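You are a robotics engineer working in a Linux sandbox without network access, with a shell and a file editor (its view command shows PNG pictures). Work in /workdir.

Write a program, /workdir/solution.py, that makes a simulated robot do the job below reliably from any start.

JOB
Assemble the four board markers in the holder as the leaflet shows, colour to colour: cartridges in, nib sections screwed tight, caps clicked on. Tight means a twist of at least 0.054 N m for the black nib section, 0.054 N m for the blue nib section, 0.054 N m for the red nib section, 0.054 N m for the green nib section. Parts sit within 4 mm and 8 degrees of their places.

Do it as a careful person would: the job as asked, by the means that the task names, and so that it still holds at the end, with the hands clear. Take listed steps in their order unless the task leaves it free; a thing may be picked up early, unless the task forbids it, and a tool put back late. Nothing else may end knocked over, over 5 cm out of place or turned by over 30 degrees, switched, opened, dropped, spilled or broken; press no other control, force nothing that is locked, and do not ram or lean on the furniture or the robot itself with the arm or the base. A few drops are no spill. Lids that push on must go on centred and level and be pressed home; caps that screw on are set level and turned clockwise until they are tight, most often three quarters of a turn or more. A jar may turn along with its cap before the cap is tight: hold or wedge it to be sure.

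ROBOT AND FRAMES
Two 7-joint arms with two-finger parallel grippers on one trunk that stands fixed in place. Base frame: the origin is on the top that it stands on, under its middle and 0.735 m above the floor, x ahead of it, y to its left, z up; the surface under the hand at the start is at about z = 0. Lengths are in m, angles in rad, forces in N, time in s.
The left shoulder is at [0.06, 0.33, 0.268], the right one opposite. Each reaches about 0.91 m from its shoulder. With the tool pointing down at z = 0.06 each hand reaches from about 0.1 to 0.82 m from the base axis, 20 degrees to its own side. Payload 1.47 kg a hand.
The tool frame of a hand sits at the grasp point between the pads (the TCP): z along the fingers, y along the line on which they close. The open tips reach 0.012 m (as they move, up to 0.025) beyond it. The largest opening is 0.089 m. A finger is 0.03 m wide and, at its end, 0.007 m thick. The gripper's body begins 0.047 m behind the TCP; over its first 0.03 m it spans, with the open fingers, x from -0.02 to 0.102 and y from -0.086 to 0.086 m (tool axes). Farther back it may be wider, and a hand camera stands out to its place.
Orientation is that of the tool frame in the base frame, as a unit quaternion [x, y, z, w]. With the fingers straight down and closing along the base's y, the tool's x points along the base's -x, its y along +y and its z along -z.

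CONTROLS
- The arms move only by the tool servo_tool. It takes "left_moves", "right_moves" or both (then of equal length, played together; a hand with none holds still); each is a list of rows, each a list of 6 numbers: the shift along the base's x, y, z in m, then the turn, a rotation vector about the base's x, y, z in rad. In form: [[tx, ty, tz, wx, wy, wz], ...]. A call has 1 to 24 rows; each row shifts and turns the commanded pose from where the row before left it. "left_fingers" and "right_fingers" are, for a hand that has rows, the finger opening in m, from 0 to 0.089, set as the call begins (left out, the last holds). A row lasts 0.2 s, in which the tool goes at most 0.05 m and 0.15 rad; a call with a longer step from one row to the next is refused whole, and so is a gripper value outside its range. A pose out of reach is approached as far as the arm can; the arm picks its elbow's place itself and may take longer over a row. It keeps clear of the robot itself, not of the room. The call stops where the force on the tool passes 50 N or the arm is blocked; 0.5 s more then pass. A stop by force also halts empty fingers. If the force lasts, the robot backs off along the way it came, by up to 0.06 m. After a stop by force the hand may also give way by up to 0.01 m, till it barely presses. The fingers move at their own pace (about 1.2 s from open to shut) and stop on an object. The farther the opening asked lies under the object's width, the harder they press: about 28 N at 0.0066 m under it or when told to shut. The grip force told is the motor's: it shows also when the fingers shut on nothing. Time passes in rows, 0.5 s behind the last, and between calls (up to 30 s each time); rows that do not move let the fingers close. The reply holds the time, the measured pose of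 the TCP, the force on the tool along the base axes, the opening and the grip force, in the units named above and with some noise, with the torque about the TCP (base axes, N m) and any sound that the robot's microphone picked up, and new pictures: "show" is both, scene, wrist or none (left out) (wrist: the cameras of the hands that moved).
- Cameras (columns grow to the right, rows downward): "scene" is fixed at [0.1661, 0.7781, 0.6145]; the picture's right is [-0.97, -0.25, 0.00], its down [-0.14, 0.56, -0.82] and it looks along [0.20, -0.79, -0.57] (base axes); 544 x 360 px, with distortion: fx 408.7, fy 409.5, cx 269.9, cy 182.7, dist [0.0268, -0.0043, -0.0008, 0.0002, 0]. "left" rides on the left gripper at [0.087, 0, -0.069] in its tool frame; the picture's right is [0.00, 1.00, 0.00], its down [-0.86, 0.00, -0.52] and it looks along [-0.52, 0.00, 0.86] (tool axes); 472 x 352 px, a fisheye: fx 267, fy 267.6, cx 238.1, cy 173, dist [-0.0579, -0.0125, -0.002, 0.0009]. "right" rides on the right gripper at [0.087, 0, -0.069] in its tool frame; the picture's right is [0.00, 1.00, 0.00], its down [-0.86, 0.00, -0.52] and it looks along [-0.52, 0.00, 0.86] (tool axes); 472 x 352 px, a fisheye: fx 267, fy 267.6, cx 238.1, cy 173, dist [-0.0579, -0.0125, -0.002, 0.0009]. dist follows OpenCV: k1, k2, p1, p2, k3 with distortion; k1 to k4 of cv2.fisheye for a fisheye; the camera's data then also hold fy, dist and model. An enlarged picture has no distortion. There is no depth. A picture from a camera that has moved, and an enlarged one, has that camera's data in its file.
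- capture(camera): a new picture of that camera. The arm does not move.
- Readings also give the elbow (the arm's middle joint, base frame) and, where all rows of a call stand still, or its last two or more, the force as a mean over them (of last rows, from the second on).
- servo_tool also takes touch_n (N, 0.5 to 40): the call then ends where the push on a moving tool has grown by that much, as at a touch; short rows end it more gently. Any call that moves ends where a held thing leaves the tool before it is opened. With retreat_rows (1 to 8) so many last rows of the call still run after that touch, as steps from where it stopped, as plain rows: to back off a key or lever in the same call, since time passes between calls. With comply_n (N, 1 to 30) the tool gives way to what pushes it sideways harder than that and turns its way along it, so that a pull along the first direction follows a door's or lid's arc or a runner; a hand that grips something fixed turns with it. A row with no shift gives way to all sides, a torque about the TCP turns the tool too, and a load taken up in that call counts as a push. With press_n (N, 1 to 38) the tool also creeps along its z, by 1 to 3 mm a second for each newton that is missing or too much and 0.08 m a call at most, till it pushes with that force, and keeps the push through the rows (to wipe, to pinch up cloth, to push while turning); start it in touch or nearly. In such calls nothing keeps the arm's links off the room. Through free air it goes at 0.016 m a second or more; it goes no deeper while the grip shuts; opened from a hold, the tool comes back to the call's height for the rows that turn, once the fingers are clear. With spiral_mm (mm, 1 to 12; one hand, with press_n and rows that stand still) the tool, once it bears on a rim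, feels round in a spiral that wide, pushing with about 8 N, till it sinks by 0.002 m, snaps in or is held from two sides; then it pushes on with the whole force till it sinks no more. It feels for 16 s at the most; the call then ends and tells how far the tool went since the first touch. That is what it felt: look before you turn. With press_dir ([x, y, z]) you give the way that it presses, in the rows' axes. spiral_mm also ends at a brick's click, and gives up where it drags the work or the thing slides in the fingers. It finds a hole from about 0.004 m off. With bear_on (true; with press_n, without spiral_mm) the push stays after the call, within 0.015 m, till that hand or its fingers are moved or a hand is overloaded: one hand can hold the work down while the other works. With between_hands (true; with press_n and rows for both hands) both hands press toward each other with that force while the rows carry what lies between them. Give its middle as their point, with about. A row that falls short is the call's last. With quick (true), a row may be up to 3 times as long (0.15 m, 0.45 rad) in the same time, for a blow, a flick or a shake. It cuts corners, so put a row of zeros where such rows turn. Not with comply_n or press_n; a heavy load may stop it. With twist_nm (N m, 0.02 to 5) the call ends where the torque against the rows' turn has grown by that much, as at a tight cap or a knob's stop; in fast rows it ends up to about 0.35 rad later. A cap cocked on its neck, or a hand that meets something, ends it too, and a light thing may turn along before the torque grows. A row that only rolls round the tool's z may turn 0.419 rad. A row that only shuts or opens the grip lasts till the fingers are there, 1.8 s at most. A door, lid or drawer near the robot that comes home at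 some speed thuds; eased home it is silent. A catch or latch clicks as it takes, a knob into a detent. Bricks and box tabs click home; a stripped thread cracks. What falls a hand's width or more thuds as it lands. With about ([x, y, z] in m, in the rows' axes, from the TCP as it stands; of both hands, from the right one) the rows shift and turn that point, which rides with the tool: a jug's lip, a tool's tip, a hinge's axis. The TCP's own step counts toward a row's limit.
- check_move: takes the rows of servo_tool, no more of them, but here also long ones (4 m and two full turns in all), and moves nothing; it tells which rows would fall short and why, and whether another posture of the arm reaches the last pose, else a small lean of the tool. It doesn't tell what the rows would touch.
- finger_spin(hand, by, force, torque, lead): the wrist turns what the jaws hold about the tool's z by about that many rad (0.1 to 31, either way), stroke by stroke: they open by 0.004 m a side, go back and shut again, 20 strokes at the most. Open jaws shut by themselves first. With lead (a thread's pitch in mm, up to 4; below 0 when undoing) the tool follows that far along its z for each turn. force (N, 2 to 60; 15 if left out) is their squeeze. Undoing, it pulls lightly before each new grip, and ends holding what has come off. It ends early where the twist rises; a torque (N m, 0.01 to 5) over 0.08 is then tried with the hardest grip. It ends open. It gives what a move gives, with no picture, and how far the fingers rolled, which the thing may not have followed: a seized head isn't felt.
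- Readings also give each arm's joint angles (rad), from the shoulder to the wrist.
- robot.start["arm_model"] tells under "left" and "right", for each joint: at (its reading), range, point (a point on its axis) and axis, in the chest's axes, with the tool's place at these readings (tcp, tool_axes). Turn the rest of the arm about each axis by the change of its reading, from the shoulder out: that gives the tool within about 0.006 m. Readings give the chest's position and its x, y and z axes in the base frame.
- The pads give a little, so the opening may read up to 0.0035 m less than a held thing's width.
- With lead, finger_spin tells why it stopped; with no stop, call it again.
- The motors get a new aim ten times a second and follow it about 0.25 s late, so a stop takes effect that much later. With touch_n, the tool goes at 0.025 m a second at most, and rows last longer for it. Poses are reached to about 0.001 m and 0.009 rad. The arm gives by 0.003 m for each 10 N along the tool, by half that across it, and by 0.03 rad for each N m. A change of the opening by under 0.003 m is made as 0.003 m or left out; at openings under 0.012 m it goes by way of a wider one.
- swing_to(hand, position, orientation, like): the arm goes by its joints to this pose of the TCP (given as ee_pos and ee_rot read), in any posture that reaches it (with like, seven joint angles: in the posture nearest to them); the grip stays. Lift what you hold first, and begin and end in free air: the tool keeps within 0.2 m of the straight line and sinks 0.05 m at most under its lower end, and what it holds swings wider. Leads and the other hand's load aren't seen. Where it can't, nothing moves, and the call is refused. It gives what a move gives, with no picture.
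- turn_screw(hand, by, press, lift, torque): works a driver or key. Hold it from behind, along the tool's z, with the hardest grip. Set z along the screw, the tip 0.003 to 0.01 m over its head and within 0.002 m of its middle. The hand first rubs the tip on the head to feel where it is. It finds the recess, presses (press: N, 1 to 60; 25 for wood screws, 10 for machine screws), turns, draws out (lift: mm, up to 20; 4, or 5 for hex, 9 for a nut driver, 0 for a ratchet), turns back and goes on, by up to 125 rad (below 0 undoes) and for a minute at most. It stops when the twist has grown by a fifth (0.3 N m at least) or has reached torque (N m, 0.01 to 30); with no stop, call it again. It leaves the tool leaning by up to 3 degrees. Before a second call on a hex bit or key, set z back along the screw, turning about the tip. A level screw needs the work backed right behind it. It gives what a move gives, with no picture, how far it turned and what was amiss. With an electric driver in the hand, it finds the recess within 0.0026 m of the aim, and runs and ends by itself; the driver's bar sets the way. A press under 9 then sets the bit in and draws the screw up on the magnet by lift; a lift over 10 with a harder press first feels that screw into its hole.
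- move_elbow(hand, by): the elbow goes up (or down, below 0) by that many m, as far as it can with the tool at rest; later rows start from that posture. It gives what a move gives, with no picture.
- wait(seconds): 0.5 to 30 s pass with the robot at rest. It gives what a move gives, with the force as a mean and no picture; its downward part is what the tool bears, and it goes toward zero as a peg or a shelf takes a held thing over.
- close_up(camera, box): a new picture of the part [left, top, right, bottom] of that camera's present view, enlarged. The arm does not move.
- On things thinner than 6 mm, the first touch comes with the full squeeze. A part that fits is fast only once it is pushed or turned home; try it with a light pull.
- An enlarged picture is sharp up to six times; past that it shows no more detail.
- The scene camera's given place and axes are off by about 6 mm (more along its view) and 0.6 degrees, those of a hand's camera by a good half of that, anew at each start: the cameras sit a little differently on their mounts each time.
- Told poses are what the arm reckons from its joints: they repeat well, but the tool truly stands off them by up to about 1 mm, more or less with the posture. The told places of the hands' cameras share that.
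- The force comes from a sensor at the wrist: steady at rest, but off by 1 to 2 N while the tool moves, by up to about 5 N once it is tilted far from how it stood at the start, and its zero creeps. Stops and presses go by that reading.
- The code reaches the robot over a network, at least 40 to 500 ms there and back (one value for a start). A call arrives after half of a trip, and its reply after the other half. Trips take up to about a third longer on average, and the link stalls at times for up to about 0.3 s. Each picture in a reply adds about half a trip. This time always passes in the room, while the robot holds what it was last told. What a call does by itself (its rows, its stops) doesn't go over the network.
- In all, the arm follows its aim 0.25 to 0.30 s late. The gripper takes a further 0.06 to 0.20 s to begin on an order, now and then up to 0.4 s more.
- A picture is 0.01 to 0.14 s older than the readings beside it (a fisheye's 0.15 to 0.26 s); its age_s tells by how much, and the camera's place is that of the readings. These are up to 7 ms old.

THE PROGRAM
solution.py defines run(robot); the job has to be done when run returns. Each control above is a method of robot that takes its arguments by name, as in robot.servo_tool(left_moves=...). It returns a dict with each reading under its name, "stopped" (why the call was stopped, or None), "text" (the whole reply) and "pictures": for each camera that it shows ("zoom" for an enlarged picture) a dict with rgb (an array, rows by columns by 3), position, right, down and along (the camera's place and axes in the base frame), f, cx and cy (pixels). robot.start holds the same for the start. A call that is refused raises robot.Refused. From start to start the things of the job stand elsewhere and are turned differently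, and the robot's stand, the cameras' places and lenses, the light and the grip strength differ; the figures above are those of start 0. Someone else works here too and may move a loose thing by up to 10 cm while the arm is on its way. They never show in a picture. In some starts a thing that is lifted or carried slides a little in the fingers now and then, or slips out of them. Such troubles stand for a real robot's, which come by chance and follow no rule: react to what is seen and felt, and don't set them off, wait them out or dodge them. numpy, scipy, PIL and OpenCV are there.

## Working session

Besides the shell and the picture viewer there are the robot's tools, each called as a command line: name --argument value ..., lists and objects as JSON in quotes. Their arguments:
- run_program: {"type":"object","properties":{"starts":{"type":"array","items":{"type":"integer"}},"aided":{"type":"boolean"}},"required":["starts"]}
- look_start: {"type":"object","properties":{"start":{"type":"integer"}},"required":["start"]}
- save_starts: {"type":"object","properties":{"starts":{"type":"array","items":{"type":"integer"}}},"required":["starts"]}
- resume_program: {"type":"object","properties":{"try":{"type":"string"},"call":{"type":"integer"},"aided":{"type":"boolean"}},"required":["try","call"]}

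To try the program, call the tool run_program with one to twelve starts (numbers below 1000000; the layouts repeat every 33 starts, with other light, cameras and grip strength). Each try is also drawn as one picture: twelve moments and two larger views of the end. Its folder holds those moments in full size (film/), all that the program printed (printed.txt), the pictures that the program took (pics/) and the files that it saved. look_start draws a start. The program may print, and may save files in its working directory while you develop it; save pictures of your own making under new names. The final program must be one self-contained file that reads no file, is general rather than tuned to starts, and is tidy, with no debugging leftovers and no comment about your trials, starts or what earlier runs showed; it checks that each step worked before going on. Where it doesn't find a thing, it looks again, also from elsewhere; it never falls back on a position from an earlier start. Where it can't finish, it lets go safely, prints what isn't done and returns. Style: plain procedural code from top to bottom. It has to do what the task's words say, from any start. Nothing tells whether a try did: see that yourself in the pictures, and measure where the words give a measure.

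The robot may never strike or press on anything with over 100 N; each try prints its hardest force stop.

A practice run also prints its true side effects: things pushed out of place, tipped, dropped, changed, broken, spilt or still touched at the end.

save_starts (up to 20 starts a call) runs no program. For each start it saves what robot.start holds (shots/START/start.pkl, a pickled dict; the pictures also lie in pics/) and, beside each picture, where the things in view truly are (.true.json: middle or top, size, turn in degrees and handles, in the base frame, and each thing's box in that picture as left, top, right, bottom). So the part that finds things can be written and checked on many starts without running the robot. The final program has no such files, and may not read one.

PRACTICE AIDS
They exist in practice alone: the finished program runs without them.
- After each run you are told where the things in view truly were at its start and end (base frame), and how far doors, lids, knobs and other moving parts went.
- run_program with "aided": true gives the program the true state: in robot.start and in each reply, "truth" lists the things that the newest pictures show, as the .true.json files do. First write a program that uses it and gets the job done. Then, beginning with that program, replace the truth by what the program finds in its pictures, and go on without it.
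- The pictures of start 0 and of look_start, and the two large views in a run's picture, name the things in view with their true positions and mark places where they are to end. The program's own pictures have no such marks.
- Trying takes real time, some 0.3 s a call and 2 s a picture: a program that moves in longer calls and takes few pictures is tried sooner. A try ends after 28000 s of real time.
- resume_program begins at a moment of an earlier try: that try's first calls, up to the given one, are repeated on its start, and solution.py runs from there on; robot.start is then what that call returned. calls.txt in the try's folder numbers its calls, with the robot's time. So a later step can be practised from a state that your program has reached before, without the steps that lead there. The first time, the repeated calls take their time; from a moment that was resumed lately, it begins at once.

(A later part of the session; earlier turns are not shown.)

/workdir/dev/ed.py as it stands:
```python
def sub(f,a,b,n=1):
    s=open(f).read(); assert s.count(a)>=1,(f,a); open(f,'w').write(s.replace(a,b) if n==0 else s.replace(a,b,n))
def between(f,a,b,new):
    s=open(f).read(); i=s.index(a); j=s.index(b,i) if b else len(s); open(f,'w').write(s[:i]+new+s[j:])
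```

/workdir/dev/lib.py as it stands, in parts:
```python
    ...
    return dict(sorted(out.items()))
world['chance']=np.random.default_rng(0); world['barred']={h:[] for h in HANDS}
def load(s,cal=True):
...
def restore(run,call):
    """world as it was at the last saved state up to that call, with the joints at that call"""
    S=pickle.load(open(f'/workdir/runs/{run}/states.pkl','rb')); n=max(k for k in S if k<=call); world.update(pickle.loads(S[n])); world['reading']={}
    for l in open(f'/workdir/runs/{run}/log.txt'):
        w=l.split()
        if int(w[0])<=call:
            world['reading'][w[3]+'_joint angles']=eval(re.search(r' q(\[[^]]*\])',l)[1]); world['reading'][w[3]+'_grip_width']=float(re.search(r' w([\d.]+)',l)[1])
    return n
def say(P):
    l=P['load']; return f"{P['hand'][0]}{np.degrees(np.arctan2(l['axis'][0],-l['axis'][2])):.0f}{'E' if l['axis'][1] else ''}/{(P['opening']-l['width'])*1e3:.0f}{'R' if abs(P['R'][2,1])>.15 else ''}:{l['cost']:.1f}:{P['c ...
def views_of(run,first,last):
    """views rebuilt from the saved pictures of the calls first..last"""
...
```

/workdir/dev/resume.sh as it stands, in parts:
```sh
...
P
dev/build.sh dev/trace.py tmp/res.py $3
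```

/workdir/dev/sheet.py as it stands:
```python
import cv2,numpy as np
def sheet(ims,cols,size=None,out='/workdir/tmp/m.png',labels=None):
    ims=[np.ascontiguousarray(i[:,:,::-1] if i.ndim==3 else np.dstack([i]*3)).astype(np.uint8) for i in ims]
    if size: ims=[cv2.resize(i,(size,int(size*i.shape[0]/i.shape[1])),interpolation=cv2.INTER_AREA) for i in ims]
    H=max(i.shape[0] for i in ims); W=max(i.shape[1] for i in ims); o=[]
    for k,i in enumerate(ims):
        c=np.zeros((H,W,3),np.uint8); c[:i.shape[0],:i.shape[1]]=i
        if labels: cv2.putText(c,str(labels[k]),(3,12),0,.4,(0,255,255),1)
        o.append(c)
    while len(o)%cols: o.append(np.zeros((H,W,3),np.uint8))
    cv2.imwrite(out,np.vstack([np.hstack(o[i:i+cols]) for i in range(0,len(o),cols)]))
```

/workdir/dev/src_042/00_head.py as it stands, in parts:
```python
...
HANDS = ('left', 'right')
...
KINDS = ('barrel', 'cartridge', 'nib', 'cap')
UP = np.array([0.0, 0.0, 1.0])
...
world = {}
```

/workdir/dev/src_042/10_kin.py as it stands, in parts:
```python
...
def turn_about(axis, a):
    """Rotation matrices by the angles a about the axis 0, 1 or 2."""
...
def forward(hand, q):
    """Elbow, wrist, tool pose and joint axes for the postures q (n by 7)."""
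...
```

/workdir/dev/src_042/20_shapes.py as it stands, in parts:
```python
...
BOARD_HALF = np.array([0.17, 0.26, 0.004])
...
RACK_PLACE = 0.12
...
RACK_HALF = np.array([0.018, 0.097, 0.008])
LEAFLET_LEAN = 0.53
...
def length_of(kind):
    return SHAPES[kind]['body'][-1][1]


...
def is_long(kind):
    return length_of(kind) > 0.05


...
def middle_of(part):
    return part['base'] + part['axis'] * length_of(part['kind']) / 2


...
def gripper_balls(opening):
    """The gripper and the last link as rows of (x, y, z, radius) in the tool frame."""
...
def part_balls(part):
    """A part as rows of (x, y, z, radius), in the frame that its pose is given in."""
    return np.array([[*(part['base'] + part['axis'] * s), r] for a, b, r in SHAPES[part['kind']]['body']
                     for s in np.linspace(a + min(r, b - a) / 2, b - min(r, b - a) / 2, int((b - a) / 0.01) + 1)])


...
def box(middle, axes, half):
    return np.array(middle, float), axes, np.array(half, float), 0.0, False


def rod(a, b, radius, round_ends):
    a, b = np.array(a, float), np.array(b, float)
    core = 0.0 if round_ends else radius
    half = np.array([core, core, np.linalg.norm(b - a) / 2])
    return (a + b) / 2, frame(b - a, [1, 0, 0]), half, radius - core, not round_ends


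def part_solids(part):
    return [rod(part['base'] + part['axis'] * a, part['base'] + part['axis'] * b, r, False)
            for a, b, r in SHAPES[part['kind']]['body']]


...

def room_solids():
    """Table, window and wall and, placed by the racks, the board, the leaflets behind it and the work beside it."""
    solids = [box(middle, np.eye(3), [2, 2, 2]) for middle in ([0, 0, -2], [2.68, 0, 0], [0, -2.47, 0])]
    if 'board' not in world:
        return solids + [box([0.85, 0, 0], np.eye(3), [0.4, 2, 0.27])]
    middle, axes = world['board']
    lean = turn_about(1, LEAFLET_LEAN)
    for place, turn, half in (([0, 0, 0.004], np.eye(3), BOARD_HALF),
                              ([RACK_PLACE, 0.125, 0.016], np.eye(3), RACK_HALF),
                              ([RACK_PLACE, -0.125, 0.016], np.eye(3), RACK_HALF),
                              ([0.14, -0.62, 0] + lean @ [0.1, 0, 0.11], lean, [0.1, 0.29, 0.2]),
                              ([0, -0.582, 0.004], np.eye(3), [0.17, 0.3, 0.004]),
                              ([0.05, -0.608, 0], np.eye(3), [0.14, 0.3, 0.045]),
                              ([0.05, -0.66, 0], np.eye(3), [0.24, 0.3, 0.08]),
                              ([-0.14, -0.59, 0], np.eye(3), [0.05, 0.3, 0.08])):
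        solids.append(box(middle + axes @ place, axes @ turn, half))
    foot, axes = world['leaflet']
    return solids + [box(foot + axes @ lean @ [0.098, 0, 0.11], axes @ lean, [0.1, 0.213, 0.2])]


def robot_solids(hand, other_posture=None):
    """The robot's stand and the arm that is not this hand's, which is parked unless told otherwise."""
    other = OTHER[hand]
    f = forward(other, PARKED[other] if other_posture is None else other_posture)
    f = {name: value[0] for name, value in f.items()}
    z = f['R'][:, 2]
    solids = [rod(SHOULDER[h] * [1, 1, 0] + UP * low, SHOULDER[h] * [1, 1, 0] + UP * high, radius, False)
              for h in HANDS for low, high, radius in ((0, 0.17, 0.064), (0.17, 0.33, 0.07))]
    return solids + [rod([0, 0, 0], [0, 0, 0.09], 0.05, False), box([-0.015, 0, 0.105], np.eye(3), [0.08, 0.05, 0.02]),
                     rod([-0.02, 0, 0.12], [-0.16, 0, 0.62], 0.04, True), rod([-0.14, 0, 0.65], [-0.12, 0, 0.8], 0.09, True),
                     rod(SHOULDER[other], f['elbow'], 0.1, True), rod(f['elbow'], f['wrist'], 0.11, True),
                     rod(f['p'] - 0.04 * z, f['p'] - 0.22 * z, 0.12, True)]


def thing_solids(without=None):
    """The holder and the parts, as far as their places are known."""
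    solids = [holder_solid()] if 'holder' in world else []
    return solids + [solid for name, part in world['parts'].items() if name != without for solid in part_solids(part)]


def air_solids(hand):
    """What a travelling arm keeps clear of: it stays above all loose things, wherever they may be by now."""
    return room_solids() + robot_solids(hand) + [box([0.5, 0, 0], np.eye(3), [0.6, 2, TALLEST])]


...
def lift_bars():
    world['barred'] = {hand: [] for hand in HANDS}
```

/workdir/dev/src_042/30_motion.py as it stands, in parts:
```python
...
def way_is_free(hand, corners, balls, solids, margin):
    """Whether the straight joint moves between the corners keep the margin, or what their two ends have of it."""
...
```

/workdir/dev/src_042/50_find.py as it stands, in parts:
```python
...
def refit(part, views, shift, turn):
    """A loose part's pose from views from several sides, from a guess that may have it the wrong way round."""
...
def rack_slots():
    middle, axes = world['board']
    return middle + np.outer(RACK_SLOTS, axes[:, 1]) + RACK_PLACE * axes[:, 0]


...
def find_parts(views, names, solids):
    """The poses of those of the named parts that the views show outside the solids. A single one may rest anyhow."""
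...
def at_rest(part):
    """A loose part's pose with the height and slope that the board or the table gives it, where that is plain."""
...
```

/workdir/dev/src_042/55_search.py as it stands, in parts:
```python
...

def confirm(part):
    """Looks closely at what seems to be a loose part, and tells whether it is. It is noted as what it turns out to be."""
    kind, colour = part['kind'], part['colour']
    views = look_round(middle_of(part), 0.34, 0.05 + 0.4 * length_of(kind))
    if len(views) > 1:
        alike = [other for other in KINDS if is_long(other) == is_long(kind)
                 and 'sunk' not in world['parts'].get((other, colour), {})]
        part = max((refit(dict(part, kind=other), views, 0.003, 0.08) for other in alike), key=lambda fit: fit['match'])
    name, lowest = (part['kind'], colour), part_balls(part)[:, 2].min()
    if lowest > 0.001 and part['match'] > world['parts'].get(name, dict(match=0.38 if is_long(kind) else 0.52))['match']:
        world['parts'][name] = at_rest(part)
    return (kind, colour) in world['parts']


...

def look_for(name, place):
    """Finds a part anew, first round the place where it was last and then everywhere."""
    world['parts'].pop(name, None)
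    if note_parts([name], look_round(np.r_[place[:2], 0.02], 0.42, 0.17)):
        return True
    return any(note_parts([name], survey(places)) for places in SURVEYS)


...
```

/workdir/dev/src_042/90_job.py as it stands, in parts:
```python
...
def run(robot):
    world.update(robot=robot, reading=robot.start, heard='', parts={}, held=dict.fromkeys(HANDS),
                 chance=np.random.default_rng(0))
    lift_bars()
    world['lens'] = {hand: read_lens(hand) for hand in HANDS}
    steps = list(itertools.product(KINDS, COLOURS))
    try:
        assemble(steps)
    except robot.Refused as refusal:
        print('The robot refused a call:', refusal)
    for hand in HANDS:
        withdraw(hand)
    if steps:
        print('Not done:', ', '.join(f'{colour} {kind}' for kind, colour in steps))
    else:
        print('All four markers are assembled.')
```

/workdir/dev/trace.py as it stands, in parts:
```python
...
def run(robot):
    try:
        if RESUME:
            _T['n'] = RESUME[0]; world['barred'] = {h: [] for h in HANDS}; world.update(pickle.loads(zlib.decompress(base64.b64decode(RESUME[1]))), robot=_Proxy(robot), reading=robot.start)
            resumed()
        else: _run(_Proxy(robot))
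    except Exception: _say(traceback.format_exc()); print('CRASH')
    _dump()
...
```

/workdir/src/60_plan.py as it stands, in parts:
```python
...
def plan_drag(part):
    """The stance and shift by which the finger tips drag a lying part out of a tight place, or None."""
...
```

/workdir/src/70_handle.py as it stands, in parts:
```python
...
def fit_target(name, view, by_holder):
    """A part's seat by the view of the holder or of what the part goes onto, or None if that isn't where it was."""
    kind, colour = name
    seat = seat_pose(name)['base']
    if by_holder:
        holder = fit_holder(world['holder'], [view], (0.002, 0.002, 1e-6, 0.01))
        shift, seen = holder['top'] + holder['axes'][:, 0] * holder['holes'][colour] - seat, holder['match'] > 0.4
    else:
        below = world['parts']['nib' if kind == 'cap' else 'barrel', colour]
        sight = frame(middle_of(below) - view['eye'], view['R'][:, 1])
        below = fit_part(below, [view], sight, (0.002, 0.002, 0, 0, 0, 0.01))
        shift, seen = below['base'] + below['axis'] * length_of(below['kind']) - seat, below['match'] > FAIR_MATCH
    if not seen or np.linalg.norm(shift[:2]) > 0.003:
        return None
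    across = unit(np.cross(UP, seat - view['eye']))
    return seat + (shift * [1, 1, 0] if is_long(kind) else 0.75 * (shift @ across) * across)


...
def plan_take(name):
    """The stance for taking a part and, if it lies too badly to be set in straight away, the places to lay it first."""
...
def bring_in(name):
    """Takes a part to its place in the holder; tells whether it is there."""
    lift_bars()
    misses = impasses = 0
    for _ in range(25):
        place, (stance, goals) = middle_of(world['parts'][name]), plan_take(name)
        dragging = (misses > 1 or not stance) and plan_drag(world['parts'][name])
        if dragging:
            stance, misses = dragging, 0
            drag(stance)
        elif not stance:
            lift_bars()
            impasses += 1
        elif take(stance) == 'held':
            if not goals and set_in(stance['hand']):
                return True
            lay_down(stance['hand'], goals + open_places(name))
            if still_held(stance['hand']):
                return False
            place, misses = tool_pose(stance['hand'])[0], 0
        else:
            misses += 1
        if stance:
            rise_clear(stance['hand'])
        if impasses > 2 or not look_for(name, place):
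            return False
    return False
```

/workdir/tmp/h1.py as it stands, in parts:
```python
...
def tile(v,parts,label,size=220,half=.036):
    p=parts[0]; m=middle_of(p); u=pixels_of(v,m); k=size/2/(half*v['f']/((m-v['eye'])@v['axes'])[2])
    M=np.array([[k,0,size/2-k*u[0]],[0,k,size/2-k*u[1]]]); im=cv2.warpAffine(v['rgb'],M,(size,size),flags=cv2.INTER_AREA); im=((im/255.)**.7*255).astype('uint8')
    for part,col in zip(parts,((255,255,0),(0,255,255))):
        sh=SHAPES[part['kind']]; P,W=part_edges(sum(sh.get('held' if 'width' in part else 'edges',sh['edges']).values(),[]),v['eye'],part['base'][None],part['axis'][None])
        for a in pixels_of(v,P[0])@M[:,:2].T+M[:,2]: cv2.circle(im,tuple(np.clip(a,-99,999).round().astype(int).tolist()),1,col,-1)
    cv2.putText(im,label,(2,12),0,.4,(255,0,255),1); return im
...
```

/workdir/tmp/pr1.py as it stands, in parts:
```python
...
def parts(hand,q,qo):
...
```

```bash
cd /workdir && grep -n "" runs/043_start1001/trace.txt | sed -n '/== nib black/,$p' | cut -c1-170 | head -50; grep -h "confirm black" runs/04[0-3]*/trace.txt | grep -v True | cut -c1-150 | head -50
```

```text
77:455 == nib black
78:455  take left b-120 open+16 roll-0.0 grip2.8 cost5.5
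79:460   see 0.77 moved (0.5 0.6 -0.0) err(-0.1 1.1 -0.0) tilt98
80:467  LAY_DOWN
81:477  LOOK_FOR nib black
82:497   confirm black nib True 0.79->0.86 (247.6 65.0 17.0) up-0.1 err(0.6 0.0 -0.0) tilt98
83:497  take left b-75 open+16 roll0.0 grip2.8 cost11.2
84:503   see 0.89 moved (-0.7 -0.4 -0.0) err(-0.1 -0.4 -0.0) tilt98
85:518   INJECT DROP (328.9 137.3 267.5)
86:519     ! servo  heard: thud
87:523  LAY_DOWN
88:524  LOOK_FOR nib black
89:547   confirm black nib True 0.82->0.86 (261.0 118.8 17.0) up-0.1 err(-0.0 0.8 -0.0) tilt98
90:547  take left b-75 open+16 roll0.0 grip3.4 cost11.6
91:555   see 0.85 moved (-0.4 -0.6 0.0) err(-0.4 0.2 -0.0) tilt98
92:570   INJECT DROP (448.7 170.6 312.0)
93:571     ! servo  heard: thud
94:574  LAY_DOWN
95:575  LOOK_FOR nib black
96:598   confirm black nib False 0.66->0.49 (487.2 359.6 32.3) up0.9 err(225.2 185.6 13.3) tilt90
97:609   confirm black nib False 0.51->0.51 (486.9 308.2 35.8) up0.9 err(224.9 134.2 16.8) tilt90
98:619   confirm black nib False 0.50->0.48 (486.9 271.7 38.7) up0.9 err(224.9 97.7 19.7) tilt90
99:695   confirm black nib False 0.51->0.34 (485.6 210.5 31.2) up0.9 err(223.6 36.5 12.2) tilt90
100:705   confirm black nib False 0.47->0.49 (480.9 369.2 36.2) up0.9 err(218.9 195.2 17.2) tilt90
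101:716   confirm black nib False 0.47->0.56 (412.1 100.7 25.7) up0.8 err(150.1 -73.3 6.7) tilt90
102:765   REFUSED swing_to left [1.93, -0.87, -0.08, 1.8, 0.19, 1.86, 1.77] it found no way there; nothing moved
103:822   confirm black nib False 0.47->0.52 (486.5 358.1 36.0) up0.9 err(224.5 184.1 17.0) tilt90
104:832   confirm black nib False 0.44->0.49 (480.7 260.9 36.6) up0.9 err(218.7 86.9 17.6) tilt90
105:843   confirm black nib False 0.44->0.48 (481.2 311.8 34.0) up0.9 err(219.2 137.8 15.0) tilt90
106:843  NOT FOUND
107:856   top 0.14 (-0.5 0.9 4.4) [-0.021  0.014] err(-47.9 100.6 115.0) tilt99 rolls [-1.6  2.5] left rel 0
108:857   LOOK_FOR_HOLDER (367.3 125.4 39.7)
109:869   find_holder 0.67
110:869   holder True (367.7 124.7 39.7)
111:885   top 0.16 (1.8 1.1 2.2) [-0.063 -0.007] err(-46.1 99.6 112.9) tilt99 rolls [-1.8  2.3] right rel 0
112:886   screw gone
113:886  LOOK_FOR nib black
114:911   confirm black nib False 0.61->0.34 (482.4 357.1 33.1) up0.8 err(220.4 183.1 14.1) tilt90
115:921   confirm black nib False 0.51->0.48 (487.0 310.5 31.9) up0.9 err(225.0 136.5 12.9) tilt90
116:931   confirm black nib False 0.50->0.33 (479.9 24.2 36.0) up0.9 err(217.9 -149.8 17.0) tilt90
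117:1006   confirm black nib False 0.54->0.36 (490.2 209.4 37.1) up0.9 err(228.2 35.4 18.1) tilt90
118:1015   confirm black nib False 0.48->0.49 (486.7 273.0 35.6) up0.9 err(224.7 99.0 16.6) tilt90
119:1026   confirm black nib False 0.48->0.49 (480.3 311.7 36.1) up0.9 err(218.3 137.7 17.1) tilt90
120:1129   confirm black nib False 0.51->0.46 (480.9 318.4 37.4) up0.9 err(218.9 144.4 18.4) tilt90
121:1138   confirm black nib False 0.52->0.49 (488.0 365.2 21.7) up0.9 err(226.0 191.2 2.7) tilt90
122:1148   confirm black nib False 0.45->0.47 (480.8 211.0 35.7) up0.9 err(218.8 37.0 16.7) tilt90
123:1148  NOT FOUND
124:1159   top 0.05 (-1.1 1.2 1.7) [-0.015  0.013] err(-47.8 100.3 112.4) tilt99 rolls [-0.9  3.2] left rel 0
125:1160   LOOK_FOR_HOLDER (367.7 124.7 39.7)
126:1173   find_holder 0.67
189  confirm black cap False 0.64->0.65 (455.1 146.5 17.8) err(5.1 302.5 6.8) tilt90
189  confirm black cap False 0.46->0.05 (486.8 754.6 15.6) up0.0 err(34.8 836.6 -3.4) tilt90
199  confirm black cap False 0.50->0.01 (471.5 725.5 51.2) up0.7 err(19.5 807.5 32.2) tilt90
210  confirm black cap False 0.49->0.46 (455.7 -79.7 27.0) up0.5 err(3.7 2.3 8.0) tilt90
1507   confirm black cap False 0.51->0.18 (201.2 134.8 41.3) up1.0 err(43.2 -2.2 -86.7) tilt0
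1519   confirm black cap False 0.35->0.34 (200.0 145.6 19.8) up0.8 err(42.0 8.6 -108.2) tilt0
1530   confirm black cap False 0.32->0.35 (121.6 137.5 39.5) up0.4 err(-36.4 0.5 -88.5) tilt0
1606   confirm black cap False 0.52->0.51 (486.3 223.2 36.7) up0.9 err(328.3 86.2 -91.3) tilt0
1617   confirm black cap False 0.52->0.44 (492.1 161.9 38.7) up0.9 err(334.1 24.9 -89.3) tilt0
1629   confirm black cap False 0.49->0.01 (323.6 -214.5 56.9) up0.7 err(165.6 -351.5 -71.1) tilt0
1734   confirm black cap False 0.46->0.38 (487.3 316.2 41.5) up1.0 err(329.3 179.2 -86.5) tilt0
1744   confirm black cap False 0.43->0.48 (486.5 221.8 39.7) up0.9 err(328.5 84.8 -88.3) tilt0
1755   confirm black cap False 0.43->0.48 (486.3 271.9 39.4) up0.9 err(328.3 134.9 -88.6) tilt0
600   confirm black nib False 0.36->0.27 (142.5 193.7 9.3) up0.8 err(-63.5 195.7 -9.7) tilt90
611   confirm black nib False 0.35->0.31 (258.3 164.9 37.0) up0.0 err(52.3 166.9 18.0) tilt90
624   confirm black nib False 0.35->0.20 (188.3 237.6 17.0) up-0.1 err(-17.7 239.6 -2.0) tilt90
598   confirm black nib False 0.66->0.49 (487.2 359.6 32.3) up0.9 err(225.2 185.6 13.3) tilt90
609   confirm black nib False 0.51->0.51 (486.9 308.2 35.8) up0.9 err(224.9 134.2 16.8) tilt90
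619   confirm black nib False 0.50->0.48 (486.9 271.7 38.7) up0.9 err(224.9 97.7 19.7) tilt90
695   confirm black nib False 0.51->0.34 (485.6 210.5 31.2) up0.9 err(223.6 36.5 12.2) tilt90
705   confirm black nib False 0.47->0.49 (480.9 369.2 36.2) up0.9 err(218.9 195.2 17.2) tilt90
716   confirm black nib False 0.47->0.56 (412.1 100.7 25.7) up0.8 err(150.1 -73.3 6.7) tilt90
822   confirm black nib False 0.47->0.52 (486.5 358.1 36.0) up0.9 err(224.5 184.1 17.0) tilt90
832   confirm black nib False 0.44->0.49 (480.7 260.9 36.6) up0.9 err(218.7 86.9 17.6) tilt90
843   confirm black nib False 0.44->0.48 (481.2 311.8 34.0) up0.9 err(219.2 137.8 15.0) tilt90
911   confirm black nib False 0.61->0.34 (482.4 357.1 33.1) up0.8 err(220.4 183.1 14.1) tilt90
921   confirm black nib False 0.51->0.48 (487.0 310.5 31.9) up0.9 err(225.0 136.5 12.9) tilt90
931   confirm black nib False 0.50->0.33 (479.9 24.2 36.0) up0.9 err(217.9 -149.8 17.0) tilt90
1006   confirm black nib False 0.54->0.36 (490.2 209.4 37.1) up0.9 err(228.2 35.4 18.1) tilt90
1015   confirm black nib False 0.48->0.49 (486.7 273.0 35.6) up0.9 err(224.7 99.0 16.6) tilt90
1026   confirm black nib False 0.48->0.49 (480.3 311.7 36.1) up0.9 err(218.3 137.7 17.1) tilt90
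1129   confirm black nib False 0.51->0.46 (480.9 318.4 37.4) up0.9 err(218.9 144.4 18.4) tilt90
1138   confirm black nib False 0.52->0.49 (488.0 365.2 21.7) up0.9 err(226.0 191.2 2.7) tilt90
1148   confirm black nib False 0.45->0.47 (480.8 211.0 35.7) up0.9 err(218.8 37.0 16.7) tilt90
1214   confirm black nib False 0.66->0.28 (486.2 357.4 30.4) up0.8 err(224.2 183.4 11.4) tilt90
1225   confirm black nib False 0.52->0.48 (480.9 312.0 34.4) up0.9 err(218.9 138.0 15.4) tilt90
1235   confirm black nib False 0.50->0.44 (480.9 216.2 38.4) up0.9 err(218.9 42.2 19.4) tilt90
1312   confirm black nib False 0.54->0.42 (490.1 209.7 37.7) up0.9 err(228.1 35.7 18.7) tilt90
1322   confirm black nib False 0.47->0.49 (481.0 369.3 36.1) up0.9 err(219.0 195.3 17.1) tilt90
1333   confirm black nib False 0.47->0.31 (486.9 324.9 32.5) up0.8 err(224.9 150.9 13.5) tilt90
1437   confirm black nib False 0.51->0.35 (480.9 362.7 37.7) up0.9 err(218.9 188.7 18.7) tilt90
1447   confirm black nib False 0.50->0.51 (486.5 322.9 36.8) up0.9 err(224.5 148.9 17.8) tilt90
1458   confirm black nib False 0.45->0.48 (481.1 211.7 36.3) up0.9 err(219.1 37.7 17.3) tilt90
1535   confirm black nib False 0.61->0.34 (481.2 358.5 34.6) up0.8 err(219.2 184.5 15.6) tilt90
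1545   confirm black nib False 0.51->0.48 (487.1 311.0 31.0) up0.9 err(225.1 137.0 12.0) tilt90
1555   confirm black nib False 0.50->0.49 (480.8 261.7 35.1) up0.9 err(218.8 87.7 16.1) tilt90
1632   confirm black nib False 0.50->0.47 (481.0 211.7 34.5) up0.9 err(219.0 37.7 15.5) tilt90
1643   confirm black nib False 0.47->0.51 (487.7 323.0 35.5) up0.9 err(225.7 149.0 16.5) tilt90
1653   confirm black nib False 0.47->0.49 (481.2 369.0 36.5) up0.9 err(219.2 195.0 17.5) tilt90
1757   confirm black nib False 0.52->0.50 (479.7 365.4 35.6) up0.9 err(217.7 191.4 16.6) tilt90
```

```bash
cd /workdir && grep -n "" runs/043_start1004/trace.txt | sed -n '/== nib black/,$p' | cut -c1-170 | head -40; grep -h "target holder" runs/04[0-3]*/trace.txt | awk '{print $4}' | sort -n | uniq -c | head -40
```

```text
78:470 == nib black
79:470  take left b-135 open+16 roll-0.0 grip2.8 cost4.3
80:477   see 0.58 moved (0.9 0.3 -0.0) err(1.4 1.0 -0.0) tilt98
81:486  LAY_DOWN
82:495  LOOK_FOR nib black
83:517   confirm black nib True 0.79->0.84 (366.0 56.9 17.0) up-0.1 err(-0.0 0.9 -0.0) tilt99
84:517  take left b-45 open+16 roll0.0 grip2.8 cost11.3
85:524   see 0.86 moved (-0.2 -0.3 0.0) err(-0.3 0.6 -0.0) tilt99
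86:537   INJECT DROP (179.5 -108.8 214.3)
87:538     ! servo  heard: thud
88:540  LAY_DOWN
89:541  LOOK_FOR nib black
90:567   confirm black nib True 0.78->0.84 (180.4 -178.0 9.0) up-0.1 err(0.4 1.0 -0.0) tilt99
91:567  LOOK_FOR nib black
92:596   confirm black nib True 0.78->0.84 (180.3 -178.1 9.0) up-0.1 err(0.3 0.9 -0.0) tilt99
93:596  LOOK_FOR nib black
94:625   confirm black nib True 0.78->0.83 (179.8 -177.6 9.0) up-0.1 err(-0.2 1.4 -0.0) tilt99
95:625 FAILED nib black
96:625 LAY_DOWN
97:628 LAY_DOWN
98:629 real 953 sim 1288.8
      1 0.06
      1 0.09
      1 0.10
      1 0.11
      1 0.13
      1 0.19
      1 0.22
      1 0.23
      1 0.24
      1 0.25
      1 0.29
      1 0.30
      1 0.31
      2 0.32
      1 0.34
      1 0.35
      2 0.40
      2 0.42
      1 0.43
      2 0.45
      4 0.47
      3 0.48
      4 0.49
      4 0.50
      3 0.52
      4 0.53
      5 0.54
      6 0.55
      1 0.56
      3 0.57
      4 0.58
      2 0.59
      1 0.60
      6 0.61
      3 0.62
      2 0.63
      4 0.64
      5 0.65
      4 0.66
     10 0.67
```

```bash
cd /workdir && export OMP_NUM_THREADS=1 OPENBLAS_NUM_THREADS=1; cat > tmp/s3.py <<'E'
exec(open('/workdir/dev/lib.py').read())
for d in sorted(glob.glob('/workdir/runs/043_start*')):
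    S=pickle.load(open(d+'/states.pkl','rb')); W=pickle.loads(S[min(S)]); mid=W['board'][0]; L=open(d+'/trace.txt').read().split('\n'); step=''
    for i,l in enumerate(L):
        if '== ' in l: step=l.split('== ')[1]
        if 'INJECT DROP' in l:
            p=np.array(re.search(r'\(([^)]*)',l)[1].split(),float)/1e3
            nxt=next((x for x in L[i:] if 'confirm' in x and 'True' in x or 'NOT FOUND' in x),'')
            m=re.search(r'\d \(([^)]*)',nxt); q=np.array(m[1].split(),float)/1e3 if m else None
            print(d[-4:],step,(p-mid).round(2),'->',None if q is None else (q-mid).round(2), '' if q is None else round(np.linalg.norm((q-p)[:2]),2))
E
python3 tmp/s3.py; cat tmp/s1.py; python3 tmp/s1.py | tail -30
```

```text
1000 nib black [0.04 0.09 0.24] -> [0.08 0.08 0.02] 0.04
1000 nib blue [0.11 0.12 0.24] -> [0.16 0.15 0.02] 0.05
1001 cartridge black [ 0.12 -0.1   0.27] -> [ 0.12 -0.1   0.06] 0.0
1001 nib black [-0.04 -0.03  0.27] -> [-0.11 -0.05  0.02] 0.07
1001 nib black [0.08 0.01 0.31] -> None 
1002 cartridge green [ 0.12 -0.15  0.27] -> [ 0.12 -0.15  0.06] 0.0
1002 cartridge green [ 0.12 -0.15  0.27] -> [ 0.12 -0.15  0.06] 0.0
1002 nib red [-0.21  0.08  0.2 ] -> [-0.22  0.09  0.01] 0.01
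1002 nib red [-0.21  0.08  0.21] -> [-0.24  0.04  0.01] 0.04
1002 nib red [0.01 0.03 0.28] -> [-0.15 -0.01  0.02] 0.17
1003 cartridge blue [ 0.12 -0.2   0.27] -> [ 0.12 -0.2   0.06] 0.0
1003 nib black [ 0.06 -0.14  0.24] -> [-0.02 -0.18  0.02] 0.1
1003 cap red [-0.04  0.02  0.2 ] -> [-0.06  0.03  0.02] 0.01
1004 barrel green [ 0.01 -0.12  0.33] -> [ 0.03 -0.13  0.05] 0.02
1004 nib black [-0.19 -0.23  0.21] -> [-0.19 -0.29  0.01] 0.07
1005 nib blue [-0.1  -0.15  0.21] -> [-0.14 -0.07  0.02] 0.09
1005 nib green [ 0.01 -0.08  0.36] -> [ 0.05 -0.07  0.02] 0.04
1005 nib green [ 0.02 -0.13  0.21] -> [ 0.08 -0.18  0.02] 0.07
1005 cap red [0.09 0.3  0.33] -> None 
1006 nib red [-0.09  0.01  0.22] -> [-0.05  0.03  0.02] 0.04
1006 nib red [ 0.17 -0.15  0.35] -> [ 0.17 -0.01  0.02] 0.14
1007 nib red [-0.1  -0.21  0.26] -> [-0.05 -0.17  0.02] 0.06
1008 nib black [-0.13  0.23  0.22] -> [0.2  0.07 0.05] 0.36
1009 barrel red [0.12 0.05 0.26] -> [0.12 0.05 0.05] 0.0
1009 nib red [0.03 0.2  0.2 ] -> [0.04 0.16 0.02] 0.04
1009 nib green [0.05 0.09 0.3 ] -> [0.09 0.1  0.02] 0.04
1009 cap green [-0.09 -0.01  0.22] -> [-0.13 -0.02  0.02] 0.05
1010 barrel red [ 0.06 -0.02  0.26] -> [ 0.07 -0.02  0.05] 0.0
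1010 barrel red [ 0.06 -0.01  0.26] -> [ 0.06 -0.01  0.05] 0.0
1010 barrel green [ 0.11 -0.03  0.38] -> [0.12 0.01 0.02] 0.05
1010 barrel green [0.01 0.34 0.25] -> None 
1011 barrel blue [0.12 0.2  0.26] -> [0.12 0.2  0.05] 0.0
1011 barrel green [0.12 0.15 0.26] -> [0.11 0.11 0.04] 0.04
1011 nib blue [-0.07 -0.14  0.25] -> [-0.08 -0.02  0.02] 0.12
1011 cap black [-0.11 -0.16  0.21] -> [-0.14 -0.16  0.02] 0.03
1011 cap black [ 0.02 -0.01  0.27] -> [-0.12  0.22  0.02] 0.26
1011 cap black [-0.08  0.18  0.27] -> [0.12 0.14 0.04] 0.2
import glob,re
tot=0
for d in sorted(glob.glob('/workdir/runs/0[34][0-9]_start*')):
    if not re.search(r'/(035|038|040|041|042|04[3-9])_',d): continue
    try: L=open(d+'/log.txt').read().split('\n'); T=open(d+'/trace.txt').read().split('\n')
    except: continue
    tot+=1; W={}
    for i,l in enumerate(L):
        w=l.split()
        if len(w)<5: continue
        g=float(re.search(r' w([\d.]+)',l)[1]); h=w[3]
        if h in W and W[h]>0.008 and g<W[h]-0.004 and '_fingers' not in l and 'press_n' not in l:
            step=[t for t in T if '==' in t and int(t.split()[0])<=int(w[0])][-1:]
            nxt=[re.sub(' +',' ',t)[:75] for t in T if 'confirm' in t and int(t.split()[0])>int(w[0])][:1]
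            print(d.split('/')[-1],w[0],step and step[0].split('== ')[1],w[2],re.search(r'-> (\([^)]*\))',l)[1],W[h],g,'thud' in ''.join(L[i-1:i+3]),nxt)
        W[h]=g if not(h in W and g<W[h]-0.004 and '_fingers' not in l) else 0
print(tot)
035_start7 1096 cap black swing_to (268.1 177.9 227.9) 0.0212 0.0 True ['1121 confirm black cap True 0.80->0.84 (282.0 308.6 20.2) err(-0.0 -0.4 1.2']
038_start14 421 cartridge green swing_to (349.4 -69.9 276.5) 0.0116 0.0 True ['443 confirm green cartridge True 0.52->0.59 (347.6 -11.9 14.0) err(0.6 0.1 ']
038_start2 408 cartridge red servo_tool (486.6 66.3 217.3) 0.0115 0.0 False ['431 confirm red cartridge True 0.64->0.63 (422.5 91.3 15.3) err(-1.5 0.3 1.']
038_start20 1184 cap black servo_tool (359.0 -111.8 157.9) 0.0213 0.0 False ['1207 confirm black cap True 0.80->0.83 (402.2 -86.3 20.1) err(0.2 0.7 1.1) ']
038_start21 1485 cap blue swing_to (247.7 58.1 229.2) 0.0173 0.0 True ['1504 confirm blue cap True 0.92->0.93 (234.2 32.8 20.6) err(0.2 0.8 1.6) ti']
040_start13 1256 cap blue swing_to (371.2 26.1 288.3) 0.0213 0.0 True ['1278 confirm blue cap True 0.90->0.90 (383.6 -66.5 20.3) err(-0.4 -0.5 1.3)']
040_start13 1346 cap blue swing_to (366.9 32.7 241.2) 0.0207 0.0 True ['1369 confirm blue cap True 0.94->0.95 (249.5 63.6 19.5) err(-0.5 0.6 0.5) t']
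040_start16 1186 cap red servo_tool (297.2 255.1 188.0) 0.0213 0.0 False ['1215 confirm red cap True 0.91->0.90 (270.8 245.5 28.2) err(-0.2 -0.5 1.2) ']
043_start1002 233 barrel blue servo_tool (485.1 365.6 253.4) 0.0189 0.0 False ['255 confirm blue barrel True 0.52->0.60 (485.6 363.5 54.5) up1.0 err(-0.4 -']
043_start1007 231 barrel black swing_to (319.7 128.0 311.8) 0.0189 0.0 True ['262 confirm black barrel True 0.57->0.56 (318.6 120.5 54.5) up1.0 err(1.6 -']
043_start1007 1163 nib black swing_to (253.6 48.5 412.3) 0.0192 0.0 True ['1215 confirm black nib False 0.45->0.21 (477.1 -35.9 44.9) up0.9 err(33.1 3']
043_start1007 3352 nib red servo_tool (317.1 -60.5 186.2) 0.0195 0.0 False ['3378 confirm red nib True 0.95->0.96 (326.1 -66.5 17.0) up-0.1 err(0.1 -0.5']
72
```

```bash
cd /workdir && export OMP_NUM_THREADS=1 OPENBLAS_NUM_THREADS=1; python3 - <<'E'
exec(open('dev/ed.py').read())
f='src/30_motion.py'
between(f,'def free_ways','def swing_along','''def keep_over_board(hand, ways):
    """Which of the ways keep the tool low and over the board, as far as their two ends allow."""
    middle, axes = world['board']
    share = np.linspace(0, 1, 7)[:, None, None, None]
    q = ways[:, :-1] * (1 - share) + ways[:, 1:] * share
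    off = np.abs((forward(hand, q.reshape(-1, 7))['p'] - middle) @ axes).reshape(*q.shape[:-1], 3)
    bounds = np.maximum(np.maximum(off[0, 0, 0], off[-1, 0, -1]) + 0.03, [0.15, 0.2, 0.33])
    return (off < bounds).all((0, 2, 3))


def likely_ways(hand, start, goal):
    """Yields sets of ways between two postures, each way as its corner postures, the shorter ones first."""
    yield np.array([[start, goal]])
    for spread in (0.15, 0.3, 0.5, 0.8, 1.1):
        share = np.sort(world['chance'].uniform(0, 1, (120, 2, 1)), 1)
        aside = world['chance'].normal(0, spread, (120, 1, 7)) + world['chance'].normal(0, spread / 3, (120, 2, 7))
        ways = np.concatenate([np.tile(start, (120, 1, 1)), start + share * (goal - start) + aside,
                               np.tile(goal, (120, 1, 1))], 1)
        tools = forward(hand, ways.reshape(-1, 7))['p'].reshape(120, 4, 3)
        length = np.linalg.norm(np.diff(ways, axis=1), axis=2) + 4 * np.linalg.norm(np.diff(tools, axis=1), axis=2)
        yield ways[np.argsort(length.sum(1))]


def free_ways(hand, start, goal, balls, solids):
    """Yields free ways; with a load, first those from which it would not fall far."""
    for careful in [True] * 3 * bool(world['held'][hand]) + [False]:
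        for ways in likely_ways(hand, start, goal):
            for way in ways[keep_over_board(hand, ways)] if careful else ways:
                if way_is_free(hand, way, balls, solids, 0.015):
                    yield way


''')
E
cat > tmp/s4.py <<'E'
exec(open('/workdir/dev/lib.py').read())
rows=[]
for d in sorted(glob.glob('/workdir/runs/04[23]_start*')):
    S=pickle.load(open(d+'/states.pkl','rb')); held={h:False for h in HANDS}; last={}; trips=[]; cur=None
    for l in open(d+'/log.txt'):
        w=l.split(); g=float(re.search(r' w([\d.]+)',l)[1]); q=np.array(eval(re.search(r' q(\[[^]]*\])',l)[1])); h=w[3]
        if "_fingers': 0.0}" in l: held[h]=g>.008
        elif '_fingers' in l: held[h]=False
        if w[2]=='swing_to' and held[h]:
            if cur is None: cur=[int(w[0]),h,g,[last[h]]]; trips.append(cur)
            cur[3].append(q)
        elif w[2]!='wait' or True:
            cur=None if w[2]!='swing_to' else cur
        if w[2]!='wait': last[h]=q
    for n,h,g,qs in trips:
        world.update(pickle.loads(S[max(k for k in S if k<=n)])); world['held']={x:x==h for x in HANDS}
        old=np.array(qs)[None]; ok_old=keep_over_board(h,old)[0]
        if ok_old: rows.append((1,1,0)); continue
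        balls=gripper_balls(g); t0=time.time()
        way=next(free_ways(h,qs[0],qs[-1],balls,air_solids(h)),None)
        ok=way is not None and keep_over_board(h,way[None])[0]
        rows.append((0,ok,time.time()-t0))
r=np.array(rows,float); print(len(r),r[:,0].mean(),r[:,1].mean(),r[:,2].max(),np.mean(r[r[:,0]==0,2]))
E
python3 tmp/s4.py
```

```text
1005 0.882587064676617 0.9840796019900497 1.2357287406921387 0.08901789228794939
```

```bash
cd /workdir && export OMP_NUM_THREADS=1 OPENBLAS_NUM_THREADS=1; python3 - <<'E'
exec(open('dev/ed.py').read())
sub('src/30_motion.py',"for careful in [True] * 3 * bool(world['held'][hand]) + [False]:","for careful in (True, False) if world['held'][hand] else (False,):")
E
python3 tmp/s4.py
```

```text
1005 0.882587064676617 0.9761194029850746 0.7256226539611816 0.07635893660076594
```

```bash
cd /workdir && export OMP_NUM_THREADS=1 OPENBLAS_NUM_THREADS=1; python3 - <<'E'
exec(open('dev/ed.py').read())
f='src/20_shapes.py'
between(f,'def room_solids','def robot_solids','''def room_solids():
    """Table, window and wall and, placed by the racks, the board, the leaflets behind it and the work beside it.

    That work is given a wide berth, which the leeway narrows.
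    """
    solids = [box(middle, np.eye(3), [2, 2, 2]) for middle in ([0, 0, -2], [2.68, 0, 0], [0, -2.47, 0])]
    if 'board' not in world:
        return solids + [box([0.85, 0, 0], np.eye(3), [0.4, 2, 0.27])]
    middle, axes = world['board']
    lean, leeway = turn_about(1, LEAFLET_LEAN), world['leeway']
    for place, turn, half in (([0, 0, 0.004], np.eye(3), BOARD_HALF),
                              ([RACK_PLACE, 0.125, 0.016], np.eye(3), RACK_HALF),
                              ([RACK_PLACE, -0.125, 0.016], np.eye(3), RACK_HALF),
                              ([0.14, -0.62, 0] + lean @ [0.1, 0, 0.11], lean, [0.1, 0.29, 0.2]),
                              ([0, -0.582, 0.004], np.eye(3), [0.17, 0.3, 0.004]),
                              ([0.05, -0.608 - leeway, 0], np.eye(3), [0.14, 0.3, 0.045]),
                              ([0.05, -0.66 - leeway, 0], np.eye(3), [0.24, 0.3, 0.08]),
                              ([-0.14, -0.59 - leeway, 0], np.eye(3), [0.05, 0.3, 0.08])):
        solids.append(box(middle + axes @ place, axes @ turn, half))
    foot, axes = world['leaflet']
    return solids + [box(foot + axes @ lean @ [0.098, 0, 0.11], axes @ lean, [0.1, 0.213, 0.2])]


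''')
f='src/70_handle.py'
sub(f,"""    misses = impasses = 0
    for _ in range(25):
        place, (stance, goals) = middle_of(world['parts'][name]), plan_take(name)
""","""    misses = impasses = 0
    for _ in range(25):
        world['leeway'] = 0.04 * impasses
        place, (stance, goals) = middle_of(world['parts'][name]), plan_take(name)
""")
sub(f,"if impasses > 2 or not","if impasses > 3 or not")
sub(f,"holder['match'] > 0.4","holder['match'] > 0.25")
sub('src/90_job.py',"heard='', parts={},","heard='', leeway=0, parts={},")
f='src/55_search.py'
between(f,'def confirm','def look_for(','''def ruled_out(kind):
    """Where a missing part of a kind is not looked for. The empty holes of the racks look much like short black parts."""
    holes = [] if is_long(kind) else [rod(slot, slot + UP * 0.055, 0.012, False) for slot in rack_slots()]
    return room_solids() + robot_solids('left') + thing_solids() + holes


def identify(guess, views):
    """The best fit near a guess, of its own kind or of the kind that looks like it and is still loose."""
    alike = [kind for kind in KINDS if is_long(kind) == is_long(guess['kind'])
             and 'sunk' not in world['parts'].get((kind, guess['colour']), {})]
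    return max((refit(dict(guess, kind=kind), views, 0.003, 0.08) for kind in alike), key=lambda fit: fit['match'])


def confirm(part):
    """Looks closely at what seems to be a loose part, and tells whether it is. It is noted as what it turns out to be."""
    kind, colour = part['kind'], part['colour']
    views, least = look_round(middle_of(part), 0.34, 0.05 + 0.4 * length_of(kind)), 0.38 if is_long(kind) else 0.52
    if len(views) > 1:
        part = identify(part, views)
        if part['match'] < least + 0.1:
            afresh = [identify(guess, views) for guess in find_parts(views, [(kind, colour)], ruled_out(kind)).values()]
            part = max([part] + afresh, key=lambda fit: fit['match'])
    name, lowest = (part['kind'], colour), part_balls(part)[:, 2].min()
    if lowest > 0.001 and part['match'] > world['parts'].get(name, dict(match=least))['match']:
        world['parts'][name] = at_rest(part)
    return (kind, colour) in world['parts']


def note_parts(names, views):
    """Notes those of the parts that the views show and a close look confirms; tells whether all are now known."""
    mistaken = []
    for _ in range(4):
        missing = [name for name in names if name not in world['parts']]
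        found = find_parts(views, missing, ruled_out(names[0][0]) + mistaken)
        wrong = [part for part in found.values() if not confirm(part)]
        if not wrong:
            break
        mistaken += [solid for part in wrong for solid in part_solids(part)]
    return all(name in world['parts'] for name in names)


''')
sub('dev/lib.py',"world['chance']=np.random.default_rng(0);","world['leeway']=0; world['held']=dict.fromkeys(HANDS); world['chance']=np.random.default_rng(0);")
sub('dev/trace.py',"world['barred'] = {h: [] for h in HANDS};","world['barred'] = {h: [] for h in HANDS}; world['leeway'] = 0;")
E
cat > tmp/t3.py <<'E'
exec(open('/workdir/dev/lib.py').read())
restore('043_start1004',625); lift_bars(); part=world['parts']['nib','black']; print(part)
for lee in (0,.04,.08,.12):
    world['leeway']=lee
    st,goals=plan_take(('nib','black')); print(lee,st and say(st),len(goals), not st and bool(plan_drag(part)))
E
cat > tmp/t4.py <<'E'
exec(open('/workdir/dev/lib.py').read())
run='043_start1001'; restore(run,575); world['parts'].pop(('nib','black'))
V=views_of(run,575,590); N=views_of(run,706,716); W=views_of(run,620,686); print([v['n'] for v in V+N],len(W))
for X in (V,W):
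    f=find_parts(X,[('nib','black')],ruled_out('nib')).get(('nib','black')); print(middle_of(f).round(3),f['axis'].round(1),round(f['match'],2))
    if np.linalg.norm(middle_of(f)[:2]-[.414,.101])<.03:
        look_round=lambda *a:N
        print(confirm(f), world['parts'].pop(('nib','black'),None))
E
python3 tmp/t3.py & python3 tmp/t4.py; wait
```

```text
{'kind': 'nib', 'colour': 'black', 'base': array([ 0.1895, -0.157 ,  0.0122]), 'axis': array([-0.4192, -0.8971, -0.1395]), 'match': np.float64(0.8346249615704572)}
0 None 0 False
0.04 r105/10:5.6:12.7 2 False
0.08 r105/16:5.6:12.6 2 False
0.12 r105/16:5.6:12.6 2 False
[578, 582, 588, 708, 711, 716] 18
[0.411 0.114 0.03 ] [-0.3 -0.2  0.9] 0.48
True {'kind': 'nib', 'colour': 'black', 'base': array([0.4121, 0.1244, 0.0202]), 'axis': array([ 0.0962, -0.9855, -0.1395]), 'match': np.float64(0.6551418539918499)}
[0.414 0.095 0.027] [ 0.2 -0.7 -0.7] 0.47
True {'kind': 'nib', 'colour': 'black', 'base': array([0.4121, 0.1244, 0.0202]), 'axis': array([ 0.0952, -0.9856, -0.1395]), 'match': np.float64(0.6550941938235436)}
```

```bash
cd /workdir && export OMP_NUM_THREADS=1 OPENBLAS_NUM_THREADS=1; grep -h -B1 -A1 twist_nm runs/042_start35/log.txt | cut -c1-260 | sed 's/ q\[[^]]*\]//' | head -40; head -c 600 runs/042_start35/calls.txt; ls runs/042_start35
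```

```text
689 1102.0 servo_tool right 4x(0.2 -1.9 0.0)[0. 0. 0.] {'press_n': 32} -> (159.3 135.3 133.5) F[0.7, 0.5, 32.3] T0.01 w0.0165  
690 1103.0 servo_tool right 22x(0.0 0.0 0.0)[ 0.   0.  -1.5] {'press_n': 32, 'twist_nm': 0.09} -> (158.5 134.9 134.1) F[0.8, -0.6, 1.8] T0.01 w0.0165 stopped in row 2 (right hand): the torque grew by the amount asked
691 1104.5 servo_tool right 4x(0.2 -0.5 0.0)[0. 0. 0.] {'press_n': 1.0} -> (158.4 134.8 134.1) F[0.8, -0.3, 0.3] T0.02 w0.0165  
--
703 1120.7 servo_tool right 4x(-1.0 -2.9 0.0)[0. 0. 0.] {'press_n': 32} -> (158.9 135.3 133.5) F[1.3, 0.3, 32.4] T0.01 w0.0165  
704 1121.6 servo_tool right 22x(0.0 0.0 0.0)[ 0.   0.  -1.5] {'press_n': 32, 'twist_nm': 0.09} -> (158.1 134.3 134.1) F[0.5, -0.6, 1.7] T0.01 w0.0165 stopped in row 2 (right hand): the torque grew by the amount asked;
705 1123.1 servo_tool right 4x(0.6 0.1 0.0)[0. 0. 0.] {'press_n': 1.0} -> (159.0 134.7 134.0) F[0.0, -0.3, 0.4] T0.01 w0.0165  
--
853 1357.6 servo_tool left 4x(-0.7 2.0 0.0)[0. 0. 0.] {'press_n': 32} -> (158.4 83.2 133.4) F[0.8, 1.1, 32.5] T-0.01 w0.0165  
854 1358.6 servo_tool left 22x(0.0 0.0 0.0)[ 0.   0.  -1.5] {'press_n': 32, 'twist_nm': 0.09} -> (158.8 84.3 134.1) F[-0.8, 1.0, 3.1] T-0.01 w0.0165 stopped in row 3 (left hand): the torque grew by the amount asked;
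855 1360.1 servo_tool left 4x(-0.7 0.2 0.0)[0. 0. 0.] {'press_n': 1.0} -> (157.7 84.3 134.2) F[0.0, 0.4, 0.4] T-0.02 w0.0165  
--
867 1376.1 servo_tool left 4x(-0.7 2.4 0.0)[0. 0. 0.] {'press_n': 32} -> (158.3 84.2 133.6) F[0.9, 0.0, 32.1] T-0.01 w0.0168  
868 1377.1 servo_tool left 22x(0.0 0.0 0.0)[ 0.   0.  -1.5] {'press_n': 32, 'twist_nm': 0.09} -> (158.8 84.5 134.1) F[-0.5, 0.9, 3.1] T-0.01 w0.0168 stopped in row 2 (left hand): the torque grew by the amount asked; 
869 1378.5 servo_tool left 4x(-0.7 -0.0 0.0)[0. 0. 0.] {'press_n': 1.0} -> (157.7 84.4 134.0) F[0.2, 0.6, 0.7] T-0.01 w0.0168  
--
1019 1613.7 servo_tool left 4x(-0.6 1.5 0.0)[0. 0. 0.] {'press_n': 32} -> (155.4 33.2 133.7) F[1.3, 1.3, 29.9] T-0.02 w0.0168  
1020 1614.7 servo_tool left 22x(0.0 0.0 0.0)[ 0.   0.  -1.5] {'press_n': 32, 'twist_nm': 0.09} -> (155.9 33.7 134.0) F[-0.1, 1.5, 3.7] T0.0 w0.0168 stopped in row 2 (left hand): the torque grew by the amount asked; t
1021 1616.3 servo_tool left 4x(-0.1 -0.1 0.0)[0. 0. 0.] {'press_n': 1.0} -> (155.8 33.9 134.6) F[-0.3, 1.0, 0.7] T-0.01 w0.0168  
--
1033 1632.3 servo_tool left 4x(-0.0 2.1 0.0)[0. 0. 0.] {'press_n': 32} -> (156.1 32.6 133.5) F[1.0, 1.4, 32.0] T-0.01 w0.0168  
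1034 1633.3 servo_tool left 22x(0.0 0.0 0.0)[ 0.   0.  -1.5] {'press_n': 32, 'twist_nm': 0.09} -> (156.5 33.4 134.1) F[-0.1, 1.1, 3.4] T0.0 w0.0168 stopped in row 2 (left hand): the torque grew by the amount asked; t
1035 1634.7 servo_tool left 4x(-0.7 0.2 0.0)[0. 0. 0.] {'press_n': 1.0} -> (155.5 33.8 134.2) F[0.2, 0.6, 0.5] T0.0 w0.0168  
--
1192 1877.6 servo_tool left 4x(-1.0 1.8 0.0)[0. 0. 0.] {'press_n': 32} -> (155.6 -17.7 133.5) F[0.9, 1.1, 31.2] T0.02 w0.0165  
1193 1878.7 servo_tool left 22x(0.0 0.0 0.0)[ 0.   0.  -1.5] {'press_n': 32, 'twist_nm': 0.09} -> (155.6 -16.8 134.1) F[0.1, 0.5, 1.7] T0.01 w0.0165 stopped in row 3 (left hand): the torque grew by the amount asked; 
1194 1880.1 servo_tool left 4x(-0.6 0.2 0.0)[0. 0. 0.] {'press_n': 1.0} -> (155.4 -16.9 134.1) F[0.1, 0.6, 1.3] T0.01 w0.0165  
--
1206 1895.8 servo_tool left 4x(-0.6 1.9 0.0)[0. 0. 0.] {'press_n': 32} -> (156.0 -17.2 133.3) F[0.6, 0.7, 30.8] T0.01 w0.0165  
1207 1896.8 servo_tool left 22x(0.0 0.0 0.0)[ 0.   0.  -1.5] {'press_n': 32, 'twist_nm': 0.09} -> (156.0 -16.8 133.8) F[-0.6, 1.4, 3.1] T0.02 w0.0165 stopped in row 3 (left hand): the torque grew by the amount asked;
1208 1898.3 servo_tool left 4x(-1.0 0.2 0.0)[0. 0. 0.] {'press_n': 1.0} -> (154.7 -16.5 134.0) F[0.2, 0.4, 0.6] T0.02 w0.0165  
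1 0.8 s servo_tool
2 1.9 s servo_tool
3 3.5 s servo_tool
4 5.5 s swing_to
5 7.3 s swing_to
6 9.1 s swing_to
7 10.6 s swing_to
8 11.8 s wait
9 11.9 s close_up
10 14.2 s swing_to
11 16.3 s swing_to
12 18.5 s swing_to
13 19.7 s wait
14 19.8 s close_up
15 22.0 s servo_tool
16 23.8 s swing_to
17 25.5 s swing_to
18 27.2 s swing_to
19 28.9 s swing_to
20 30.1 s wait
21 30.2 s close_up
22 32.1 s swing_to
23 33.9 s swing_to
24 35.7 s swing_to
25 37.0 s wait
26 37.1 s close_up
27 39.0 s swing_to
28 40.2 s wait
29 40.3 s close_up
30 42.4 s swing_to
31 43.6 s wait
32 43.7 s close_up
33 45.7 s swing_to
34 4calls.txt
film
film.png
kept.pkl
log.txt
pics
printed.txt
sheet0.jpg
sheet1.jpg
sheet2.jpg
solution.py
states.pkl
trace.txt
```

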